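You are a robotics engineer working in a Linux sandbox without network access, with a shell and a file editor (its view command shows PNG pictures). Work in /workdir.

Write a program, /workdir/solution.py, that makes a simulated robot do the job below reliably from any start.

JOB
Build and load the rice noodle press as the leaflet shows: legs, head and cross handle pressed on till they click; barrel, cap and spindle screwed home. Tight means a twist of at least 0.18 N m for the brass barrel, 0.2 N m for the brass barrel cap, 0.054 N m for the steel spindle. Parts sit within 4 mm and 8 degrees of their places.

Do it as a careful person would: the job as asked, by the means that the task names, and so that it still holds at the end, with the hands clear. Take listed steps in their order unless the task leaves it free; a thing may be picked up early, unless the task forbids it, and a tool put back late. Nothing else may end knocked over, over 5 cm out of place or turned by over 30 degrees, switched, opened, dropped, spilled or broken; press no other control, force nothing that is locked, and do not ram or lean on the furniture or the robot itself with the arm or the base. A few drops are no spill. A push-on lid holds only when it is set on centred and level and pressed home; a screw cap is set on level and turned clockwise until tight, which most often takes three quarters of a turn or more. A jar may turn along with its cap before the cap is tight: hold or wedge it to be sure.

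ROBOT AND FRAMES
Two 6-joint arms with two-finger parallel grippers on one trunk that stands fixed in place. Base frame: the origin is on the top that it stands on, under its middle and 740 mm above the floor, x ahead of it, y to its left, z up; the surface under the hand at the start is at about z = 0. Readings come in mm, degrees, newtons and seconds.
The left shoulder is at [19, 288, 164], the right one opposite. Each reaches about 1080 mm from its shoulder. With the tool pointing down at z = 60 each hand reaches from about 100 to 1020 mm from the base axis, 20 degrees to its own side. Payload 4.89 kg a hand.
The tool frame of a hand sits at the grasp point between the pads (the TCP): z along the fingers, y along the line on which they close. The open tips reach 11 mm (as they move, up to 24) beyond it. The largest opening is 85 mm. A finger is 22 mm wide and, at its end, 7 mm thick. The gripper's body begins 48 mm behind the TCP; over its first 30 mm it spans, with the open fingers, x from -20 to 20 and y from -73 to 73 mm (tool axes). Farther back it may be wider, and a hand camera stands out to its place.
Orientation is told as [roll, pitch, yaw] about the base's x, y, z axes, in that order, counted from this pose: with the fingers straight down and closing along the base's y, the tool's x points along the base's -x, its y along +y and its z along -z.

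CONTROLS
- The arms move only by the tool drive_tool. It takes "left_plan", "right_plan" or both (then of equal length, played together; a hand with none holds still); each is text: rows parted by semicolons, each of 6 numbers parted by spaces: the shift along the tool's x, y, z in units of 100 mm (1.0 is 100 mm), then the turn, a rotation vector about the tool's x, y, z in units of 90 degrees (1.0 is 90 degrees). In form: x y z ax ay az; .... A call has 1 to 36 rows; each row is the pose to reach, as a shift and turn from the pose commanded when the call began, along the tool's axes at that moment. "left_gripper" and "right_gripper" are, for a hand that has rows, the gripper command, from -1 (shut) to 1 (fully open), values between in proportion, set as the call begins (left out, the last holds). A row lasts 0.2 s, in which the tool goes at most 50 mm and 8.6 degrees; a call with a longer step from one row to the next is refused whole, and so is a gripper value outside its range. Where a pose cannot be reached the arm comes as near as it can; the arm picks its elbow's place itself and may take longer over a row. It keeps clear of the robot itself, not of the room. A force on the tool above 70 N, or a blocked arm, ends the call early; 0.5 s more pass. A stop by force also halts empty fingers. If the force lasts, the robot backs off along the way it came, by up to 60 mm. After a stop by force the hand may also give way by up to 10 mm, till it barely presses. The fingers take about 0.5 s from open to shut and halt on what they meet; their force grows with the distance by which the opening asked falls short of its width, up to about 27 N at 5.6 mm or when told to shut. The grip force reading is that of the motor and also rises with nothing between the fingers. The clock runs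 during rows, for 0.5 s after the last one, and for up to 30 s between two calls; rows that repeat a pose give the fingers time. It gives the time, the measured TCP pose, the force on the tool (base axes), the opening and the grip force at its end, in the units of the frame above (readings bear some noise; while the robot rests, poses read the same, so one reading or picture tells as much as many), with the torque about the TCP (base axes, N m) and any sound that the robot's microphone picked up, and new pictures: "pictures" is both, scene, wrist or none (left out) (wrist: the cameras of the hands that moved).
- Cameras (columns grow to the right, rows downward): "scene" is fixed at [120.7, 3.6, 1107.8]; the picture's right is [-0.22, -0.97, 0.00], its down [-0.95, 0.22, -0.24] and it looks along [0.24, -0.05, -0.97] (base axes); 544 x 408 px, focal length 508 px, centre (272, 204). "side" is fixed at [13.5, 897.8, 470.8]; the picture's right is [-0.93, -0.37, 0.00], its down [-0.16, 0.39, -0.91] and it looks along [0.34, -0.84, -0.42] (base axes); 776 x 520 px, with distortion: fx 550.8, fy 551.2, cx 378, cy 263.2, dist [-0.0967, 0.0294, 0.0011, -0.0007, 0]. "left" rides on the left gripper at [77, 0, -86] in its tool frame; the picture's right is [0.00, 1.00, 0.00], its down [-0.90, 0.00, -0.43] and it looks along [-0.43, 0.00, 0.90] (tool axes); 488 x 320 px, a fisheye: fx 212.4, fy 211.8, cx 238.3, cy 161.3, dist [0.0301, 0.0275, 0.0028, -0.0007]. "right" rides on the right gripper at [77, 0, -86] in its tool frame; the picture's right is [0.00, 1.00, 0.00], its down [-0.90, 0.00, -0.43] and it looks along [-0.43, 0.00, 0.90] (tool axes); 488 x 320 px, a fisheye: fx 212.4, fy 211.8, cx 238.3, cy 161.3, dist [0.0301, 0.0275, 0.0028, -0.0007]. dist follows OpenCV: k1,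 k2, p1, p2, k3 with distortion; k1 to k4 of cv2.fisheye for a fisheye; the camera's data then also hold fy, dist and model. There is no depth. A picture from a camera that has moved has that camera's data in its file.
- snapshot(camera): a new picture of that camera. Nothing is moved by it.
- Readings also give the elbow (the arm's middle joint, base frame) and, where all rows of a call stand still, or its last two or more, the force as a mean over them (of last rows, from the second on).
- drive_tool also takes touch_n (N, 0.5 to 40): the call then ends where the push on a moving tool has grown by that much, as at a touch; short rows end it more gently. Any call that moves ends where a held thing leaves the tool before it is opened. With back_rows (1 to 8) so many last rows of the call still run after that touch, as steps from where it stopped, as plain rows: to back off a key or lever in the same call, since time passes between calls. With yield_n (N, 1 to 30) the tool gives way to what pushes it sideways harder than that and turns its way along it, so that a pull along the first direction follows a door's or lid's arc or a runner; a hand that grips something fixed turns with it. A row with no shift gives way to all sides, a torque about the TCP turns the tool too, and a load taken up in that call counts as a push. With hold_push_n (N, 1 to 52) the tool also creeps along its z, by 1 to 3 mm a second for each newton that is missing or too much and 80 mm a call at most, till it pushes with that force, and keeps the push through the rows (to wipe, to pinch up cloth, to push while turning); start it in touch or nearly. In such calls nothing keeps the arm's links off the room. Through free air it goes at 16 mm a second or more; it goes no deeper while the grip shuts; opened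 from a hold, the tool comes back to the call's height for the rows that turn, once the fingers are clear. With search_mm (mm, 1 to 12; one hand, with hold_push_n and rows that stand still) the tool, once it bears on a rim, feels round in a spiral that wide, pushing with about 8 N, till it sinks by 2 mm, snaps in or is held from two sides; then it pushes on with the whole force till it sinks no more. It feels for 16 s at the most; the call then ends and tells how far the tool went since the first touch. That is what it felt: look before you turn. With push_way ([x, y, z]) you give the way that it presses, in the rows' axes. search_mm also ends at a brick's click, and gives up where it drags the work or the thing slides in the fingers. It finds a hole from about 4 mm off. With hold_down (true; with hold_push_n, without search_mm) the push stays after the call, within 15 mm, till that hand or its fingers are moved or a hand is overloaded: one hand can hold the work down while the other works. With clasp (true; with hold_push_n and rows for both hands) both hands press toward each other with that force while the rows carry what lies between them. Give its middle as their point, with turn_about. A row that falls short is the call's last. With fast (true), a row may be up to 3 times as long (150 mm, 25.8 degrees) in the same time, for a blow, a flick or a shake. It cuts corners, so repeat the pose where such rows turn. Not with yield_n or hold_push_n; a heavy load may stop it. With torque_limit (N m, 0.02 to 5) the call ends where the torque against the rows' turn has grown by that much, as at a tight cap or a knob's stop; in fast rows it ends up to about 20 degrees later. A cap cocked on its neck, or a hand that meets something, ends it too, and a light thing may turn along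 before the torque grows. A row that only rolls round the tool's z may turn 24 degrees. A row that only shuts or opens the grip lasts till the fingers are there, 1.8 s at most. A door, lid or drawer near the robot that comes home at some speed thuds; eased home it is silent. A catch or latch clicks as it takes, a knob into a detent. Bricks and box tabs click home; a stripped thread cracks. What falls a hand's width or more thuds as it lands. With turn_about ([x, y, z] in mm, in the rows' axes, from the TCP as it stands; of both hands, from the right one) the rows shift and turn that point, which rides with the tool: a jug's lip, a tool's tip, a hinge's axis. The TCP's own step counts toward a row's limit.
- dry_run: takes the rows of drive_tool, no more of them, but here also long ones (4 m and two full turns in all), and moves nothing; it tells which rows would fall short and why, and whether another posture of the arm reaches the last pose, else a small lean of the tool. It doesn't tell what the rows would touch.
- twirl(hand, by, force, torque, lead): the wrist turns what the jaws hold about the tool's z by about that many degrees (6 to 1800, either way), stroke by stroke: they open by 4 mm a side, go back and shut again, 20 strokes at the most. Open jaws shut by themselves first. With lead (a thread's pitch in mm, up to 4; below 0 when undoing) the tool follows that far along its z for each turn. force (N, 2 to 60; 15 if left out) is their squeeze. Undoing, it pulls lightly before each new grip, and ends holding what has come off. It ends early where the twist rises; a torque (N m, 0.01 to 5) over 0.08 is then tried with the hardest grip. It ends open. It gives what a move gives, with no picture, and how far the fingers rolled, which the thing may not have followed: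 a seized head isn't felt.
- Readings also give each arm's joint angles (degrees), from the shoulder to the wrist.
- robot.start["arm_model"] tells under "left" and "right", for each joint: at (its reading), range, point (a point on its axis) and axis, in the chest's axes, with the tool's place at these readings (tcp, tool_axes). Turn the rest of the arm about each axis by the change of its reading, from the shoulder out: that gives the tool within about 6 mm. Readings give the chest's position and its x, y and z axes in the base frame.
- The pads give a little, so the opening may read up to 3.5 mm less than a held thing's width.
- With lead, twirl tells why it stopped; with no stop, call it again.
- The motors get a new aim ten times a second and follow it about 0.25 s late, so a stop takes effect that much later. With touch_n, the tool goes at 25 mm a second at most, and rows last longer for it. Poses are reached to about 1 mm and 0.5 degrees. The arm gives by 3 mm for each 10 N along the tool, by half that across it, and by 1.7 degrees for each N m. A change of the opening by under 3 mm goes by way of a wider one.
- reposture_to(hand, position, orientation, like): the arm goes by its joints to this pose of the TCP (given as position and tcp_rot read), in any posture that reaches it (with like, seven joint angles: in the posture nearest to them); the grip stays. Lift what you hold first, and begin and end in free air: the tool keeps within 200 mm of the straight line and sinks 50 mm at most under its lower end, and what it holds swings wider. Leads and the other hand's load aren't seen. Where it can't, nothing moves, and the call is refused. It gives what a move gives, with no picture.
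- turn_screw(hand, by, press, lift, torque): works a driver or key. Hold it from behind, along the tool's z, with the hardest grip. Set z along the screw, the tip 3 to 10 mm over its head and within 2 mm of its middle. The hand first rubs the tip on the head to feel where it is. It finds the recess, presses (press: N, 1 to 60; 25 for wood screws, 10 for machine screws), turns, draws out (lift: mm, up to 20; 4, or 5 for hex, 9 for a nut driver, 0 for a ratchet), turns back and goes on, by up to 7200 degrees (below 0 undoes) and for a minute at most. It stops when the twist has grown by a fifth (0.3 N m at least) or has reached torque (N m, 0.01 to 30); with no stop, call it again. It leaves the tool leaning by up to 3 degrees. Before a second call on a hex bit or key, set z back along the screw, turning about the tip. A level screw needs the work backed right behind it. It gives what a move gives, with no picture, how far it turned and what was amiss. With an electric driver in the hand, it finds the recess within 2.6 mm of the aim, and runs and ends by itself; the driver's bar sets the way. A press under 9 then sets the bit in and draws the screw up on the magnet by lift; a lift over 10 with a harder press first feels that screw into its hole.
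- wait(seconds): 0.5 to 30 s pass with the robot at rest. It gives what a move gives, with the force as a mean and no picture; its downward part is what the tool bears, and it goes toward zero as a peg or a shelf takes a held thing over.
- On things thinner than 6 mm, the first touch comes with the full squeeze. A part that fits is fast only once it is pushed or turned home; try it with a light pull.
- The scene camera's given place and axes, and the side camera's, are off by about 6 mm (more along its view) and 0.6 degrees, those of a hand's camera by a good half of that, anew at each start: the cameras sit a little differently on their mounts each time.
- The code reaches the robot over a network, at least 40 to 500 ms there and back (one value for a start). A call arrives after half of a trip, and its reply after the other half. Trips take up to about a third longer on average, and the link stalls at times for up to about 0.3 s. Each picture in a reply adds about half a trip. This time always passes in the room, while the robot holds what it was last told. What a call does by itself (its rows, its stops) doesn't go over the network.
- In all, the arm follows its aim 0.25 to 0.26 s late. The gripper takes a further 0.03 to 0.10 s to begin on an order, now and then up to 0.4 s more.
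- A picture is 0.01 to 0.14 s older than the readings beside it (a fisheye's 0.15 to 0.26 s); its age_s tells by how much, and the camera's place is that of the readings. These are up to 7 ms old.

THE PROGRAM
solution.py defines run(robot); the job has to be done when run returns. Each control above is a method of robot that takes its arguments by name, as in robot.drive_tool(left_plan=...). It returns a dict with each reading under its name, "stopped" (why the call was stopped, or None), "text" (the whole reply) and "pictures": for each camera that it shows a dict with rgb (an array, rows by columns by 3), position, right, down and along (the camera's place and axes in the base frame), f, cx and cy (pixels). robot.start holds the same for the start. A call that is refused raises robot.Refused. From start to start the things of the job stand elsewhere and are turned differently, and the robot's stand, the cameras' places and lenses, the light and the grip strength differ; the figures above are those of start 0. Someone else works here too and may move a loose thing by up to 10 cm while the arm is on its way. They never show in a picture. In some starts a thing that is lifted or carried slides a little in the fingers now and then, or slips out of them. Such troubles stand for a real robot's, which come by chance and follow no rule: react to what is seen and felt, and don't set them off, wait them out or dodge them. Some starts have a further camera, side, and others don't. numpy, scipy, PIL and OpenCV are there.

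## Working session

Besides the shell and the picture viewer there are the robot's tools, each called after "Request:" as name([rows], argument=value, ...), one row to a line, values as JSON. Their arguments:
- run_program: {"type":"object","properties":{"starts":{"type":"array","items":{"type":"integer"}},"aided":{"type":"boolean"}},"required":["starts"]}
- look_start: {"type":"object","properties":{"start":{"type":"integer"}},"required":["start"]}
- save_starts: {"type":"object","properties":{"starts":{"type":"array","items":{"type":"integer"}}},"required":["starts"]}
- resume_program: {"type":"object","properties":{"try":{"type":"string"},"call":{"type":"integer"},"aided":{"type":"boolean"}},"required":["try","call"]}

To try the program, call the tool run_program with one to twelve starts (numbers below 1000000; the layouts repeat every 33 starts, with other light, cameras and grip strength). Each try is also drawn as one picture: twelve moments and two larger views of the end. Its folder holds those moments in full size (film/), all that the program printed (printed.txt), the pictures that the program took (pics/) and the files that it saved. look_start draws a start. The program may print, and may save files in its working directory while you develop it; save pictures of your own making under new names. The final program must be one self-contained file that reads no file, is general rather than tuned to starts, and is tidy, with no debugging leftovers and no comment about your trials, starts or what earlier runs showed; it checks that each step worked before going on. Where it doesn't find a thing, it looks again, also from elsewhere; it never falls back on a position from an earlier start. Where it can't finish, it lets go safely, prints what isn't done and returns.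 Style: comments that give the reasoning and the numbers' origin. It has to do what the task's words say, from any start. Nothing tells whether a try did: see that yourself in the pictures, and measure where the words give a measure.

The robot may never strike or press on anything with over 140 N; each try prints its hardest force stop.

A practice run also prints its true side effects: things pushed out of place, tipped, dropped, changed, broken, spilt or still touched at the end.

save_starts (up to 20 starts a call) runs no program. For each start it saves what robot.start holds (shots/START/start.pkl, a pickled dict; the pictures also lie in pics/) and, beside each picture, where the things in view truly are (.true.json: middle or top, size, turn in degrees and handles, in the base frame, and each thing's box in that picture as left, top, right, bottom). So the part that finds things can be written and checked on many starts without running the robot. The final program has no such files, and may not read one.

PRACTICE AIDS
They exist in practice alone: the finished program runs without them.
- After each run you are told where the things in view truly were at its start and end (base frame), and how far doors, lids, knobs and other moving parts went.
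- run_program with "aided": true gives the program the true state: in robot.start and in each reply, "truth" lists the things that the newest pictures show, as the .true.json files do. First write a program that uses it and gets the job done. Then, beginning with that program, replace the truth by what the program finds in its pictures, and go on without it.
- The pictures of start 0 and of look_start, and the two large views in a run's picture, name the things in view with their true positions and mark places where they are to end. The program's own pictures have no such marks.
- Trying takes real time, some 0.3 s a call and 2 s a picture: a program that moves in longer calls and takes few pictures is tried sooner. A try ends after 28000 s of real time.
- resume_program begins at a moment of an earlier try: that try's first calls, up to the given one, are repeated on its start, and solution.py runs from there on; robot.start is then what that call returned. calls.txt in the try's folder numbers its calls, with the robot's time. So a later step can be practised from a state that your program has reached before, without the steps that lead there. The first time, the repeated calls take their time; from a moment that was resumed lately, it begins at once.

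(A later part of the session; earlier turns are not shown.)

```bash
cd /workdir && cat src/s6_job.py
```

```text
# ---------------------------------------------------------------------------------- the bench

# Tool place, pitch and yaw for the right hand's first look round; the left hand's are mirrored.
# The last two turn the camera about, which shows up the error of its mount.
SURVEY = [((440, -325, 260), 5, 0), ((370, -320, 220), 30, 0), ((350, -220, 220), 30, 0),
          ((420, -200, 250), 0, 0), ((350, -110, 220), 30, 0), ((400, -60, 250), 0, 0),
          ((330, -60, 160), -10, -70), ((330, -60, 160), 10, 130)]
LEGS = ("leg 1", "leg 2", "leg 3")
# The boards have holders for these parts; they are looked for there first.
POSTS = [(name, "left board", holder @ shift(0, 0, POST_LEVELS["leg"])) for name, holder in zip(LEGS, HOLDERS)] \
    + [(name, "right board", post @ shift(0, 0, POST_LEVELS[name]))
       for name, post in (("disc", DISC_POST), ("handle", HANDLE_POST))]
LEAFLET_ORDER = (*LEGS, "dish", "head", "disc", "barrel", "dough", "piston", "cap", "spindle", "handle")


def kind_of(name):
    return "leg" if name in LEGS else name


class Bench:
    """Keeps track of where things are, by looking with the hands' cameras."""

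    def __init__(self, robot):
        self.room, self.readings = Room(), dict(robot.start, popped=0)
        self.things = self.room.things
        self.arms = [Arm(robot, side, self.room, self.readings) for side in SIDES]
        self.arms[0].other, self.arms[1].other = self.arms[::-1]
        self.built = {}  # the parts in the press, with their poses on the base
        self.doubted, self.fallen = set(), set()
        self.overview = []

    def others(self, name):
        return [thing for other, thing in self.things.items() if other not in self.doubted | {name}]

    def sweep(self, offset=0 * Z):
        views = []
        for arm in self.arms[::-1]:
            for place, pitch, yaw in SURVEY:
                mirror = MIRROR[arm.side]
                pose = tool_pose((place + offset) * mirror, 0, pitch, yaw * mirror[1])
                joints = solve_arm(arm.side, pose)
                if joints is None:
                    continue
                slack, things, _ = arm.clearance(joints, FULL_OPEN, planning=True)
                if slack[0] > 0 and things[0] > 25:
                    arm.travel(pose, None if arm.load else FULL_OPEN)
                    views.append(arm.look())
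        return views

    def votes(self, views, centre=400 * X, reach=900.0):
        """Votes over the table round a centre, and at which of their places a thing can be."""
        low = np.maximum(centre - reach, (30, self.room.right_edge, 0))
        high = np.minimum(centre + reach, (BACK_WALL, self.room.left_edge + 80, 0))
        votes = Votes(views, (*low[:2], 3), (*high[:2], 88), 4)
        x, y, _ = np.moveaxis(votes.points[0], -1, 0)
        return votes, (self.room.fixed_distance(votes.points[1]) > 12) & (y < self.room.left_edge + 10) \
            & (np.hypot(x - SHOULDER[0], abs(y) + SHOULDER[1]) > 80)

    def survey(self):
        views = self.overview = self.sweep()
        for arm in self.arms:
            learn_table_colour([view for view in views if view.camera is arm.camera])
        self.room.right_edge, self.room.left_edge = table_edges(views)
        leaflet = find("leaflet", Votes(views, (400, -480, 10), (760, 480, 270), 12), [])
        if leaflet:
            self.things["leaflet"] = leaflet
        # The base and the boards are plain enough to be found with the cameras as given. Fitted in
        # all views at once, they show the error of the mounts; then they are found anew.
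        for least in (0.1, FAIR_SCORE):
            votes, allowed = self.votes(views)
            y = votes.points[0, ..., 1]
            found = {name: find(name, votes, self.others(name), allowed & side, least=least)
                     for name, side in (("base", True), ("left board", y > 0), ("right board", y < 0))}
            adjust([thing for thing in found.values() if thing], views,
                   cameras=[arm.camera for arm in self.arms], blurs=(4, 2, 1, 0.6))
        for name, thing in found.items():
            self.take_note(name, thing)
        for name, board, post in POSTS:
            if board in self.things:
                thing = Thing(kind_of(name), self.things[board].pose @ post)
                thing.views, near = list(views), nearest_views(thing, views, 4)
                adjust([thing], near, self.others(name))
                if rate(thing, near, self.others(name)) > FAIR_SCORE:
                    self.take_note(name, thing)
        # Large and distinct parts first, so that their votes don't mislead the search for the rest.
        for name in ("head", "dish", "barrel", "cap", "disc", "handle", "piston", "dough", "spindle", *LEGS):
            if name not in self.things:
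                self.take_note(name, find(kind_of(name), votes, self.others(name), allowed))

    def take_note(self, name, thing):
        """Keeps a thing's new pose, or with None comes to doubt the old. Returns which it was."""
        if thing is None:
            self.doubted.add(name)
            return False
        self.doubted.discard(name)
        old = self.things.get(name)
        if name == "base" and old:  # keep the sockets' numbers
            change = yaw_of(inverse(old.pose) @ thing.pose)
            thing.pose = thing.pose @ turn((wrap(change, 120) - change) * Z)
            for part, place in self.built.items():
                self.things[part].pose = thing.pose @ place
        elif thing.kind in ROLLERS and thing.kind != "spindle" and tilt_of(thing.pose) > 45:
            # The ends look alike, but only the barrel's top takes the cap. What has toppled points
            # away from where it stood, or from the board over whose edge it went.
            stood = old or self.things.get("left board" if thing.centre[1] > 0 else "right board", thing)
            top = old.pose[:3, 2] if old and tilt_of(old.pose) > 45 else thing.centre - stood.centre
            if thing.pose[:3, 2] @ (top * (X + Y)) < 0:
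                thing.pose = end_over_end(thing)
        self.things[name] = thing
        return True

    def look_at(self, target, views=(), distance=205.0):
        """A new view of the target from another direction than these views have, in a list."""
        seen_from = [unit(target - view.eye) for view in views]
        arms = [arm for arm in self.arms if arm.load] or self.arms
        choices = [(*arm.viewpoint(target, seen_from, distance), arm) for arm in arms]
        _, pose, arm = min(choices, key=lambda choice: choice[0])
        if pose is None:
            return []
        arm.travel(pose, None if arm.load else FULL_OPEN)
        return [arm.look()]

    def search_round(self, name, centre, reach, rounds):
        """Looks for a thing round a point, from two new sides in each round."""
        views = []
        for k in range(rounds):
            for _ in range(2):
                views += self.look_at(centre * (X + Y) + 20 * Z, views, 175 + reach / 2 + 40 * k)
            votes, allowed = self.votes(views, centre, reach + 60 * k)
            if views and self.take_note(name, find(kind_of(name), votes, self.others(name), allowed,
                                                   name in self.fallen)):
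                return True
        return False

    def search(self, name):
        """Looks for a thing round its last place; then all over the bench, and from near at
        whatever has its colour there."""
        kind, old, tried = kind_of(name), self.things.get(name), []
        if old and self.search_round(name, old.centre, 130 + old.radius, 2):
            return
        for offset in (0 * Z, np.array([40, -50, 30]), np.array([-20, 50, -20])):
            votes, allowed = self.votes(self.sweep(offset) if old or offset.any() else self.overview)
            if self.take_note(name, find(kind, votes, self.others(name), allowed, name in self.fallen)):
                return
            seeds = votes.seeds(kind, resting_poses(kind, name in self.fallen), allowed, self.others(name))
            new = (seed for seed in seeds if all(gap(seed.pose, pose) > 70 for pose in tried))
            for seed in itertools.islice(new, 3):
                tried.append(seed.pose)
                if self.search_round(name, seed.centre, 40 + seed.radius, 1):
                    return
        raise Lost(f"the {name} is nowhere to be seen")

    def clear_doubts(self):
        for name in sorted(self.doubted, key=lambda name: (name not in FIXTURES, name)):
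            self.search(name)

    def inspect(self, name):
        """Two near views from different sides tell how a leaning or lying part really lies."""
        thing, views = self.things[name], []
        for _ in range(2):
            views += self.look_at(thing.centre, views)
        if views:
            votes, allowed = self.votes(views, thing.centre, thing.radius + 30)
            fits = [fit_from(thing, views, self.others(name)),
                    find(thing.kind, votes, self.others(name), allowed, name in self.fallen)]
            fits = [fit for fit in fits if fit is not None and fit.score > FAIR_SCORE]
            self.take_note(name, max(fits, key=lambda fit: fit.weight, default=None))
            self.things[name].inspected = True

    def as_seen(self, name, view):
        """The thing as this view alone places it, within a few mm of where it was; or None if
        too little of it would show."""
        thing, others = self.things[name], self.others(name)
        scans = scans_of(thing, [view], others, 2)
        if not scans or scans[0].count < 25 or scans[0].share < (0.25 if thing.kind in FIXTURES else 0.45):
            return None
        trial = Thing(thing.kind, thing.pose)
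        slide(trial, [view], others, grid(6, 6, 0, 2))
        adjust([trial], [view], others, blurs=(1.5, 0.7))
        rate(trial, [view], others)
        return trial

    def confirm(self, name, view):
        """Refines a thing's pose with a new view, or comes to doubt it. While it hasn't moved, the
        older views still hold."""
        thing, others, trial = self.things[name], self.others(name), self.as_seen(name, view)
        if trial is None:
            return
        still = Thing(thing.kind, thing.pose)
        still.play, still.views, still.inspected = thing.play, [view, *thing.views], thing.inspected
        adjust([still], [view] + nearest_views(still, thing.views, 2), others, blurs=(1.0, 0.6))
        trial.play, trial.views = thing.play, [view]
        best = still if rate(still, [view], others) > 0.75 * trial.score else trial
        self.take_note(name, best if best.score > POOR_SCORE else None)

    def check_neighbours(self, name, view):
        """Anything near enough to have been moved into the hand's way has to be where it was."""
        thing = self.things[name]
        for other, neighbour in list(self.things.items()):
            apart = np.linalg.norm(neighbour.centre - thing.centre) - neighbour.radius - thing.radius
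            if other not in (name, "leaflet", *self.built) and apart < 130:
                trial = self.as_seen(other, view)
                if trial is not None and trial.score < POOR_SCORE / 2:
                    self.doubted.add(other)

    def fit_load(self, arm, view):
        """Measures how the part sits in the fingers, and returns whether the view shows that. The
        pads centre it between them; along them it is off a little, unless it has slid or swung."""
        thing, others = self.things[arm.load], self.others(arm.load)
        closing, axis = arm.pose[:3, 1], thing.pose[:3, 2]
        pivot = apply(arm.pose, (0, 0, tip_reach(arm.opening) - 6))
        axes = np.array([unit(np.cross(closing, axis)), closing, axis])
        moves = np.block([[axes, np.zeros((3, 3))],
                          [np.radians(np.cross(axes, thing.centre - pivot)), axes]]).T
        steps = np.array(list(itertools.product(range(-6, 7, 2), [0], range(-8, 7, 2), [0],
                                                range(-9, 10, 3), [0]))) @ moves.T
        spin = 1.0 * (thing.kind in ("head", "handle", "dish"))
        nod = 3 if thing.kind == "dish" else 0.4  # only pinched at its wall

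        def fitted(trial, spreads):
            trial.play = moves * spreads
            adjust([trial], [view], others)
            rate(trial, [view], others)
            return trial

        best = firm = fitted(Thing(thing.kind, thing.pose), (1, 0.3, 0.5, nod, 1.5, 2 * spin))
        for sinks, swings in (((0,), (0,)), ((0, 12, 24, 36), range(-45, 46, 15))):
            trials = [Thing(thing.kind, moved(thing.pose, pivot, np.r_[-sink * axis, swing * closing]))
                      for sink in sinks if sink < 0.6 * thing.high[2] for swing in swings]
            for trial in sorted(trials, key=lambda trial: -slide(trial, [view], others, steps))[:3]:
                fitted(trial, (4, 0.3, 5, nod, 8, 3 * spin))
                if trial.score > max(FAIR_SCORE, 1.25 * firm.score + 0.1) and trial.weight > best.weight:
                    best = trial
            if best.score > POOR_SCORE:
                break
        thing.pose, thing.score = best.pose, best.score
        arm.hold = inverse(arm.pose) @ best.pose
        return best.score > POOR_SCORE


# ---------------------------------------------------------------------------------- the job

STROKE = 174.0


class Job(Bench):
    goes = 0  # how many goes at the present part have failed

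    def seats(self, name):
        """The poses on the base that the part may take."""
        part = PARTS[kind_of(name)]
        # The leaflet shows the handle square to the line from the middle to one leg.
        frame = SOCKETS[LEGS.index(name)] if name in LEGS else turn(90 * Z * (name == "handle"))
        return [frame @ shift(0, 0, part.seat) @ turn(yaw * Z) for yaw in range(0, 360, part.symmetry)]

    def plan(self, name, shunned):
        """A move into the press; failing that, to a free spot where the part is handier.
        Returns the plan and whether it leads into the press."""
        thing = self.things[name]
        ends = [thing.pose]
        if thing.kind in REVERSIBLE:
            ends = [end for end in (thing.pose, end_over_end(thing)) if end[2, 2] > -0.5]

        def cheapest(places, in_press):
            for thing.pose in ends:
                plan = plan_move(self.arms, name, places(), in_press, shunned)
                if plan.arm:
                    break
            return plan

        plan = cheapest(lambda: [self.things["base"].pose @ seat for seat in self.seats(name)], True)
        if plan.arm:
            return plan, True
        for upright, spot in itertools.product((True, False), free_spots(self.room, name)[:12:4]):
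            def places():
                pose = np.eye(4) if upright else shift(-thing.centre) @ thing.pose
                rest = shift(spot - lowest(Thing(thing.kind, pose)) * Z)
                return [rest @ turn(yaw * Z) @ pose for yaw in range(0, 360, 15 if upright else 30)]
< truncated lines 281-344 >
...  def bring(self, arm, name, seat):
        """Carries the part to just over its mate; returns the tool's pose with the part seated."""
        part = PARTS[kind_of(name)]
        for _ in range(4):
            planned = self.things["base"].pose @ seat @ inverse(arm.hold)
            arm.travel(shift(0, 0, part.rim - part.seat + 45) @ planned)
            self.check_hold(arm)
            view = arm.look()
            if not self.fit_load(arm, view) and self.goes < 2:
                raise Trouble(f"the {name} is not in the fingers as it was taken")
            self.confirm("base", view)
            self.clear_doubts()
            base = self.things["base"].pose
            seated = base @ seat @ inverse(arm.hold)
            if gap(seated, planned) < 8 and turn_between(seated, planned) < 8:
                near = shift(0, 0, part.rim - part.seat + 5) @ seated
                arm.line(shift(0, 0, 12) @ near, 0.3, rest=0)
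                if arm.line(near, 0.1, touch_n=4)["arrived"]:
                    arm.settle(near, 0.45)
                return seated
            seats = self.seats(name)
            costs = place_costs(arm, name, [base @ other for other in seats], inverse(arm.hold), True)
            if np.isinf(costs).all():
                raise Trouble(f"the {name} can't be put in as it is held")
            seat = seats[np.argmin(costs + [0.2 * turn_between(seat, other) for other in seats])]
        raise Trouble("the press is not where it was seen")

    def lower(self, arm, seated):
        """Lowers the part until it touches or is as deep as the fingers can take it. If it bears
        on the rim, it feels for the hole. Returns whether it is in."""
        kind = kind_of(arm.load)
        goal = seated[2, 3] + let_go_height(kind, inverse(arm.hold)) - PARTS[kind].seat
        touch, slack = 12 if kind in CLICKERS else 4, 6 if kind == "dish" else 3
        arm.line(shift(0, 0, goal - 3 - arm.pose[2, 3]) @ arm.aim, 0.06, touch_n=touch)
        if arm.pose[2, 3] > goal + slack and kind != "dish":
            arm.drive([arm.aim] * 3, hold_push_n=max(touch, 9), search_mm=3.5, push_way=arm.downward)
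        self.check_hold(arm)
        return arm.pose[2, 3] < goal + slack

    def put_in(self, name):
        """One go at bringing a part from the bench into its place. Returns whether it is there."""
        plan, in_press = self.take(name)
        arm = plan.arm
        if not in_press:
            return self.set_aside(arm, plan.place)
        seat = self.nearest_seat(name, plan.place)
        for _ in range(3):
            if self.lower(arm, self.bring(arm, name, seat)):
                break
            seat = self.nearest_seat(name, self.things[name].pose)
            arm.line(shift(0, 0, 30) @ arm.aim, 0.2)
        else:
            return self.set_aside(arm)
        if name in THREADS:
            return self.check_seated(name, self.screw_home(arm, name))
        self.let_go(arm)
        return self.check_seated(name)

    def nearest_seat(self, name, pose):
        on_base = inverse(self.things["base"].pose) @ pose
        return min(self.seats(name), key=lambda seat: turn_between(seat, on_base))

    def set_aside(self, arm, place=None):
        """Puts the held part down on a free spot."""
        name, tool = arm.load, inverse(arm.hold)
        if place is None:
            places = [shift(spot) @ turn(yaw * Z) for spot in free_spots(self.room, name)[:24:4]
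                      for yaw in range(0, 360, 30)]
            costs = place_costs(arm, name, places, tool, False)
            if not np.isfinite(costs).any():
                raise Trouble(f"there is no room to put the {name} down")
            place = places[costs.argmin()]
        arm.travel(shift(0, 0, 60) @ place @ tool)
        self.check_hold(arm)
        self.fit_load(arm, arm.look())
        arm.line(shift(0, 0, 15) @ place @ inverse(arm.hold), 0.3)
        arm.line(shift(0, 0, -22) @ arm.aim, 0.06, touch_n=3)
        self.let_go(arm)
        self.doubted.add(name)
        return False

    def check_seated(self, name, fast=True):
        """Looks whether the part that was let go at the press sits in its place. If it doesn't, it
        is noted where it is, or as lost. One that isn't fast counts as lying loose there."""
        last, kind, others = self.things[name], kind_of(name), self.others(name)
        seat = self.nearest_seat(name, last.pose)
        place = self.things["base"].pose @ seat
        views = [arm.look() for arm in self.arms if not arm.parked]
        within = 3.5
        if kind == "dish":  # nothing centres it, so it is measured finely, from two sides
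            views, within = views + self.look_at(place[:3, 3], views), min(3.5, 2.6 + 0.3 * self.goes)
        for attempt in range(4):
            seated = Thing(kind, place)
            seated.play = np.diag([2, 2, 2, 2, 2, 4])
            slide(seated, views, others, grid(yaw=20 * (kind == "handle")))
            adjust([seated], views, others)
            sits = rate(seated, views, others) > POOR_SCORE and tilt_of(seated.pose) < 6 \
                and gap(seated.pose, place) < within
            best = seated
            if not sits or seated.score < 1.5 * FAIR_SCORE or not fast:
                tries = [Thing(kind, moved(pose, last.centre, np.r_[0, 0, 0, lean]))
                         for pose in (place, last.pose) for lean in (0 * Z, *15 * heading(np.arange(0, 360, 60)))]
                for near in sorted(tries, key=lambda near: -slide(near, views, others, grid(8, 8, 8)))[:3]:
                    near.play = LOOSE
                    adjust([near], views, others)
                    if rate(near, views, others) > FAIR_SCORE and near.weight > 1.3 * best.weight + 10:
                        best, sits = near, gap(near.pose, place) < within and tilt_of(near.pose) < 6
            if sits and fast:
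                self.things[name], self.built[name] = Thing(kind, place), seat
                return True
            if best.score > FAIR_SCORE and len(views) > 1:
                self.things[name], best.play, best.inspected, best.views = best, LOOSE, True, views
                if attempt > 1 or kind not in SUNK or gap(best.pose, place) > 45:
                    return False
                self.press(best.centre + best.high[2] / 2 * Z, 0, 4)  # it may just have caught on a rim
                views = []
            views += self.look_at(seated.centre, views)
        self.mislay(name)
        return False

    def mislay(self, name):
        """The part has fallen; it will be looked for from the spot under its last place."""
        thing = self.things[name]
        thing.pose = shift(0, 0, -lowest(thing)) @ thing.pose
        self.doubted.add(name)
        self.fallen.add(name)

    def screwing_pose(self, arm, name, axis):
        """The arm and the tool's pose, on the seated part, from which a whole stroke is free."""
        part, choices = PARTS[name], []
        for other in self.arms:
            starts = [axis @ grasp_pose(name, Grasp(part.holds[0], azimuth, 0, 0))
                      for azimuth in range(0, 360, 15)]
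            ways = [[shift(0, 0, 60) @ start] + [start @ turn(a * Z) for a in np.linspace(0, STROKE + 20, 7)]
                    for start in starts]
            costs = ways_cost(other, ways, part.width + 10, (name,)) + 30 * (other is not arm)
            choices.append((costs.min(), other, starts[costs.argmin()]))
        cost, arm, start = min(choices, key=lambda choice: choice[0])
        if np.isinf(cost):
            raise Trouble(f"there is no room to turn the {name}")
        return arm, start

    def screw_home(self, arm, name):
        """Starts the thread as the part is held, then turns it stroke by stroke. Returns whether it
        came tight at the thread's end; if it jams before, it is turned out again."""
        part, thread, pose = PARTS[name], THREADS[name], self.things[name].pose
        middle = (pose[:2, 3] + self.things["base"].pose[:2, 3]) / 2
        travel, turned, tight = 360 * thread.turns, 0.0, False
        rows = [pose @ turn(-angle * Z) @ inverse(pose) @ arm.aim
                for angle in np.linspace(0, FIRST_STROKE, 11)[1:]]
        if np.isfinite(ways_cost(arm, [[arm.aim, *rows[3::3]]], part.width, (name,), 0)[0]):
            arm.drive(rows, hold_push_n=4, push_way=arm.downward)
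            turned = FIRST_STROKE
        turner, home = self.screwing_pose(arm, name, shift(*middle, part.seat))
        if turner is not arm or angle_between(arm.aim[:3, 2], -Z) > 4:
            self.let_go(arm)
            turner.travel(shift(0, 0, HOVER) @ home, part.width + GAPE)
            turner.line(shift(0, 0, (travel - turned) * thread.pitch / 360) @ home, 0.2, touch_n=6)
        arm, arm.load = turner, None

        def stroke(angle, squeeze):
            """Takes a new grip and turns; returns the twist at the end, or None with no grip."""
            start = shift(0, 0, max(0, travel - turned) * thread.pitch / 360) @ home
            start = start @ turn(max(0, -angle) * Z)
            arm.set_opening(part.width + 9)
            back = (solve_arm(arm.side, start)[5] - arm.joints[5]) * MIRROR[arm.side][1]
            arm.roll(back, arm.aim[2, 3] - start[2, 3])
            if gap(arm.aim, start) > 2 or turn_between(start, arm.aim) > 1:
                arm.line(start, 0.2, rest=0)
            arm.settle(start)
            arm.set_opening(part.width - squeeze)
            if not self.holds(arm, part.width):
                return None
            arm.roll(angle, angle * thread.pitch / 360 + 1)  # 1 mm more keeps a push of 3 N on it
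            return arm.twist(thread.tight / 2)

        while turned < 1.6 * travel and not tight:
            angle = np.clip(abs(travel + 30 - turned), 50, STROKE)
            # The twist sags by a fifth before it is read. Short of a wide margin, the last strokes
            # are made with the whole squeeze.
            squeeze, margin = (thread.squeeze, 0.06) if turned < travel else (8, 0.015)
            twist = stroke(angle, squeeze)
            if twist is None:
                break
            tight, turned = twist > thread.tight + margin, turned + angle
        while tight and 0 < turned < 0.7 * travel and stroke(-STROKE, 8) is not None:
            turned -= STROKE
        self.things[name].pose = shift(*middle, part.seat + max(0, travel - turned) * thread.pitch / 360)
        arm.set_opening(part.width + 10)
        arm.back_off()
        return tight and turned > 0.7 * travel

    def press(self, point, opening, force, speed=0.025):
        """Presses down on a point with the finger tips; slowly, as the stop takes 0.25 s."""
        choices = []
        for arm in self.arms:
            for lean in (0, 12, 24, 36) if opening == 0 else (0,):
                tools = [shift(point) @ turn(lean * heading(way)) @ turn(yaw * Z) @ DOWN
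                         @ shift(0, 0, -tip_reach(opening))
                         for way in range(0, 360, 30 if lean else 360) for yaw in range(0, 360, 30)]
                ways = [[shift(0, 0, 4 + lean / 4) @ tool, shift(0, 0, 15) @ tool @ shift(0, 0, -35)]
                        for tool in tools]
                costs = ways_cost(arm, ways, opening) + lean
                for k in np.flatnonzero(np.isfinite(costs)):
                    far = np.abs(solve_arm(arm.side, tools[k]) - arm.joints).max()
                    choices.append((costs[k] + far / 4, arm, ways[k]))
                if np.isfinite(costs).any():
                    break
        if not choices:
            return
        _, arm, (near, away) = min(choices, key=lambda choice: choice[0])
        arm.travel(away, opening)
        arm.line(near, 0.3)
        arm.line(shift(0, 0, -16) @ near, speed, touch_n=force)
        arm.line(away, 0.3)

    def press_joints(self, rounds):
        """A slight push from the side undoes the clicked joints, even one that comes with pressing.
        So the top and the legs are pressed in turn until a whole round has left no pop without its
        snap. Returns whether one has."""
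        top = [name for name in self.built if name not in SUNK][-1]
        spots = [(name, 0) for name in LEGS[::-1] if name in self.built]
        if top not in (*LEGS, "dish"):  # on the two rings, the tips stand on either side
            spots.insert(0, (top, {"head": 49, "barrel": 40, "cap": 9}.get(top, 0)))
        quiet = 0
        for name, opening in spots * rounds:
            self.readings["popped"] = 0
            self.press(apply(self.things[name].pose, self.things[name].high * Z), opening, 7)
            quiet = 0 if self.readings["popped"] else quiet + 1
            if quiet == len(spots):
                return True
        return False

    def free_hands(self, name, slipped):
        """After a go at a part has gone wrong: empties the hands and finds out where the part is.
        Returns whether it happens to sit in its place."""
        for arm in self.arms:
            arm.aim = arm.pose
        arm = next((arm for arm in self.arms if arm.load), None)
        if arm is None:
            self.doubted.add(name)
            return False
        arm.load = None if slipped else name
        arm.line(shift(0, 0, 30) @ arm.aim, 0.3)
        if not slipped:
            return self.set_aside(arm)
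        if np.hypot(*(self.things[name].centre - self.things["base"].centre)[:2]) < 90:
            arm.set_opening(FULL_OPEN)
            return self.check_seated(name, name not in THREADS)
        self.mislay(name)
        return False

    def fit_part(self, name):
        trouble = None
        for self.goes in range(8):
            try:
                if trouble and self.free_hands(name, isinstance(trouble, Slipped)):
                    return
                trouble = None
                if self.put_in(name):
                    return
            except Lost:
                raise
            except Trouble as latest:
                trouble = latest
        raise trouble or Trouble(f"the {name} would not go into its place")

    def build(self):
        self.survey()
        for name in LEAFLET_ORDER:
            self.fit_part(name)
            if name != "handle" and (name in THREADS or self.readings["popped"]):
                self.press_joints(2)
        if not self.press_joints(10):
            raise Trouble("a clicked joint keeps coming loose")


def run(robot):
    job = Job(robot)
    try:
        job.build()
    except (Trouble, robot.Refused) as trouble:
        missing = [name for name in LEAFLET_ORDER if name not in job.built]
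        print(f"Not done: {trouble}. Not yet in the press: {', '.join(missing) or 'nothing'}.")
        with contextlib.suppress(Trouble, robot.Refused):
            if any(arm.load for arm in job.arms):
                job.free_hands(missing[0], isinstance(trouble, Slipped))
    for arm in job.arms:
        with contextlib.suppress(Trouble, robot.Refused):
            arm.park()
```

```bash
cd /workdir && sed -n 278,346p src/s6_job.py; cat src/s1_geometry.py
```

```text
                pose = np.eye(4) if upright else shift(-thing.centre) @ thing.pose
                rest = shift(spot - lowest(Thing(thing.kind, pose)) * Z)
                return [rest @ turn(yaw * Z) @ pose for yaw in range(0, 360, 15 if upright else 30)]
            plan = cheapest(places, False)
            if plan.arm:
                return plan, False
        raise Trouble(f"the {name} can't be grasped where it is")

    def take(self, name):
        """Picks the part up and returns the plan that it is held for."""
        shunned, kind = [], kind_of(name)
        width = PARTS[kind].width
        for _ in range(10):
            self.clear_doubts()
            if self.things[name].play is LOOSE and not self.things[name].inspected:
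                self.inspect(name)
                continue
            plan, in_press = self.plan(name, shunned)
            arm, grasp = plan.arm, grasp_pose(kind, plan.grasp)
            planned = self.things[name].pose @ grasp
            try:
                arm.travel(planned @ shift(0, 0, -HOVER), width + GAPE)
            except Trouble:
                shunned.append((arm.side, plan.grasp.tilt))
                continue
            view = arm.look()
            self.confirm(name, view)
            self.check_neighbours(name, view)
            tool = self.things[name].pose @ grasp
            if self.doubted or gap(tool, planned) > 8 or np.isinf(pick_costs(arm, name, [tool])[0]):
                continue
            if self.grip(arm, tool, width):
                arm.load, arm.hold = name, inverse(grasp)
                self.things[name].views = []
                arm.line(shift(0, 0, 25) @ arm.aim, 0.2, rest=0)
                arm.line(shift(0, 0, 65) @ arm.aim, 0.5)
                self.check_hold(arm)
                return plan, in_press
            arm.set_opening(width + GAPE)
            arm.back_off()
            shunned.append((arm.side, plan.grasp.tilt))
            self.doubted.add(name)
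        raise Trouble(f"the {name} could not be picked up")

    def grip(self, arm, tool, width):
        """Comes down round a part, feeling for anything in the way, and shuts the fingers."""
        arm.line(tool @ shift(0, 0, -HOVER + 15), 0.5, rest=0)
        if not arm.line(tool, 0.15, touch_n=6)["arrived"]:
            return False
        arm.settle(tool)
        arm.set_opening(0)
        return self.holds(arm, width)

    def holds(self, arm, width):
        # Empty fingers read 0.2 mm, the dish's wall 4; the pads give by up to 3.5 mm.
        return abs(arm.opening - width) < 3.5 if width else 1.2 < arm.opening < 8

    def check_hold(self, arm):
        if not self.holds(arm, PARTS[kind_of(arm.load)].width):
            raise Slipped(f"the {arm.load} has slipped out of the fingers")

    def let_go(self, arm):
        width, arm.load = PARTS[kind_of(arm.load)].width, None
        arm.set_opening(width + (GAPE if width == 0 else 10))
        arm.back_off()

    def bring(self, arm, name, seat):
        """Carries the part to just over its mate; returns the tool's pose with the part seated."""
        part = PARTS[kind_of(name)]
"""Builds and loads the rice noodle press in the order of its leaflet.

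Lengths are mm, angles degrees, poses 4 x 4 matrices in the base frame. The parts are found and
measured with the two hand cameras, since the fixed cameras may stand anywhere.
"""
import contextlib
import itertools
import re
from collections import namedtuple

import cv2
import numpy as np
from scipy import ndimage
from scipy.sparse import csgraph
from scipy.spatial.transform import Rotation

X, Y, Z = np.eye(3)
SIDES = ("left", "right")


class Trouble(Exception):
    """A step has not worked; the text tells how."""


class Slipped(Trouble):
    """A part has left the fingers."""


class Lost(Trouble):
    """A thing has been looked for everywhere in vain."""


# ---------------------------------------------------------------------------------- geometry

def unit(v):
    return v / (np.linalg.norm(v, axis=-1, keepdims=True) + 1e-12)


def dot(a, b):
    return (a * b).sum(-1)


def shift(*v):
    pose = np.eye(4)
    pose[:3, 3] = v[0] if len(v) == 1 else v
    return pose


def turn(vector):
    pose = np.eye(4)
    pose[:3, :3] = Rotation.from_rotvec(vector, degrees=True).as_matrix()
    return pose


def turn_of(pose):
    return Rotation.from_matrix(pose[:3, :3]).as_rotvec(degrees=True)


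def inverse(pose):
    out = np.eye(4)
    out[:3, :3] = pose[:3, :3].T
    out[:3, 3] = -pose[:3, :3].T @ pose[:3, 3]
    return out


def apply(pose, points):
    return np.asarray(points, float) @ pose[:3, :3].T + pose[:3, 3]


def angle_between(a, b):
    return np.degrees(np.arccos(np.clip(unit(a) @ unit(b), -1, 1)))


def tilt_of(pose):
    return angle_between(pose[:3, 2], Z)


def yaw_of(pose):
    return np.degrees(np.arctan2(pose[1, 0], pose[0, 0]))


def wrap(angle, period=360.0):
    return (angle + period / 2) % period - period / 2


def heading(angle):
    angle = np.radians(angle)
    return np.stack([np.cos(angle), np.sin(angle), 0 * angle], -1)


def gap(a, b):
    return np.linalg.norm(a[:3, 3] - b[:3, 3])


def turn_between(a, b):
    return np.linalg.norm(turn_of(inverse(a) @ b))


def blend(a, b, share):
    pose = a @ turn(turn_of(inverse(a) @ b) * share)
    pose[:3, 3] = a[:3, 3] + (b[:3, 3] - a[:3, 3]) * share
    return pose


DOWN = turn(180 * Y)  # the tool's axes at roll, pitch and yaw 0


def tool_pose(position, roll=0.0, pitch=0.0, yaw=0.0):
    return shift(position) @ turn(yaw * Z) @ turn(pitch * Y) @ turn(roll * X) @ DOWN


# ---------------------------------------------------------------------------------- the arms

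# The right arm's chain as start["arm_model"] gives it; the left arm is its mirror image.
SHOULDER = np.array([60.0, -420.0, 164.0])
UPPER_ARM, FOREARM, OFFSET, WRIST, TOOL = 425.0, 392.0, 134.0, 100.0, 242.0
MIRROR = {"right": np.ones(3), "left": np.array([1.0, -1.0, 1.0])}
# Joint ranges less a few degrees. The elbow stops at 156, as dry_run refuses 159, and at 12 and
# the second wrist joint at 25 and 155 to stay off the poses where the arm could flip.
JOINT_LOW = np.array([-165.0, -90.0, 12.0, -60.0, 25.0, -170.0])
JOINT_HIGH = np.array([165.0, 108.0, 156.0, 267.0, 155.0, 170.0])


def chain(side, joints):
    """Tool poses and link capsules (start, end, radius) for rows of six joint angles."""
    swing, lift, bend, pitch, yaw, roll = np.radians(np.atleast_2d(joints)).T[:, :, None]
    ahead = np.cos(swing) * X + np.sin(swing) * Y
    aside = np.cos(swing) * Y - np.sin(swing) * X

    def leaning(angle):
        return np.sin(angle) * ahead + np.cos(angle) * Z

    shoulder = SHOULDER + 0 * ahead
    elbow = shoulder + UPPER_ARM * leaning(lift)
    wrist = elbow + FOREARM * leaning(lift + bend)
    link = leaning(lift + bend - pitch + np.pi / 2)
    centre = wrist + OFFSET * aside + WRIST * link
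    z = aside * np.cos(yaw) - leaning(lift + bend - pitch) * np.sin(yaw)
    x = -link * np.cos(roll) - np.cross(z, link) * np.sin(roll)
    flip = MIRROR[side]
    tool = np.zeros((len(z), 4, 4))
    tool[:, :3, 0], tool[:, :3, 2], tool[:, :3, 3] = x * flip, z * flip, (centre + TOOL * z) * flip
    tool[:, :3, 1], tool[:, 3, 3] = np.cross(tool[:, :3, 2], tool[:, :3, 0]), 1
    links = [  # the housings and tubes of this kind of arm, from the foot to the flange
        (shoulder - 150 * Z, shoulder - 140 * Z, 76), (shoulder - 100 * Z, shoulder + 20 * Z, 60),
        (shoulder + 38 * aside, shoulder + 158 * aside, 60),
        (shoulder + 138 * aside, elbow + 138 * aside, 52),
        (elbow + 5 * aside, elbow + 147 * aside, 60), (elbow + 7 * aside, wrist + 7 * aside, 40),
        (wrist - 13 * aside, wrist + OFFSET * aside, 42),
        (wrist + OFFSET * aside - 10 * link, centre + 10 * link, 42),
        (centre - 20 * z, centre + 130 * z, 42)]
    return tool, [(a * flip, b * flip, radius) for a, b, radius in links]


def solve_arm(side, pose):
    """Joint angles for a tool pose in the posture that the arms start in, or None."""
    x, z, tcp = (pose[:3, k] * MIRROR[side] for k in (0, 2, 3))
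    centre = tcp - TOOL * z - SHOULDER
    reach = np.hypot(centre[0], centre[1])
    if reach < OFFSET + 10:
        return None
    swing = np.degrees(np.arctan2(centre[1], centre[0]) - np.arcsin(OFFSET / reach))
    ahead, aside = heading(swing), heading(swing + 90)
    lean = np.arctan2(-z @ ahead, -z[2])
    link = ahead * np.cos(lean) - Z * np.sin(lean)
    out, up = (centre - WRIST * link) @ ahead, (centre - WRIST * link)[2]
    cosine = (out ** 2 + up ** 2 - UPPER_ARM ** 2 - FOREARM ** 2) / (2 * UPPER_ARM * FOREARM)
    if abs(cosine) > 1:
        return None
    bend = np.arccos(cosine)
    lift = np.arctan2(out, up) - np.arctan2(FOREARM * np.sin(bend), UPPER_ARM + FOREARM * cosine)
    roll = np.arctan2(x @ np.cross(link, z), -x @ link)
    joints = np.r_[swing, np.degrees([lift, bend, lift + bend - lean, np.arccos(z @ aside), roll])]
    return joints if np.all((joints >= JOINT_LOW) & (joints <= JOINT_HIGH)) else None


FULL_OPEN = 85.0


def tip_reach(opening):
    """How far the finger tips lie beyond the TCP: 11 mm open, 24 mm shut, on 57 mm links."""
    return np.sqrt(57.0 ** 2 - (opening / 2 - 5) ** 2) - 32.5


def hand_spheres(opening):
    """The gripper and its camera as spheres (x, y, z, radius) in the tool frame."""
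    tip, half = tip_reach(opening), opening / 2
    spheres = [(0, 0, -100, 40), (80, 0, -100, 21), (55, 0, -115, 12)]
    for sign in (-1, 1):
        spheres += [(x, sign * (half + 3.5), tip - back, 3.5)
                    for x in (-7.5, 0, 7.5) for back in (3.5, 10, 17, 24, 31)]
        spheres += [(x, sign * (half + 8), tip - 40, 9) for x in (-5, 5)]
        spheres += [(x, sign * (half + 12), tip - 54, 14) for x in (-5, 5)]
        spheres += [(0, sign * (0.6 * half + 28), tip - 72, 20), (0, sign * 22, -72, 24),
                    (8, sign * 12, -65, 14)]
    return np.array(spheres, float)


def link_spheres(links):
    """Capsules as rows of spheres: centres (poses, spheres, 3) and radii."""
    centres, radii = [], []
    for start, end, radius in links:
        count = int(np.linalg.norm(end[0] - start[0]) / radius) + 2
        centres.append(start[:, None] + (end - start)[:, None] * np.linspace(0, 1, count)[:, None])
        radii += [radius] * count
    return np.concatenate(centres, 1), np.array(radii, float)


def capsule_distance(points, start, end, radius):
    run, offset = end - start, points - start
    share = np.clip((offset * run).sum(-1) / ((run * run).sum(-1) + 1e-9), 0, 1)
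    return np.linalg.norm(offset - share[..., None] * run, axis=-1) - radius


def box_distance(points, low, high):
    over = np.maximum(low - points, points - high)
    return np.linalg.norm(np.maximum(over, 0), axis=-1) + np.minimum(over.max(-1), 0)
```

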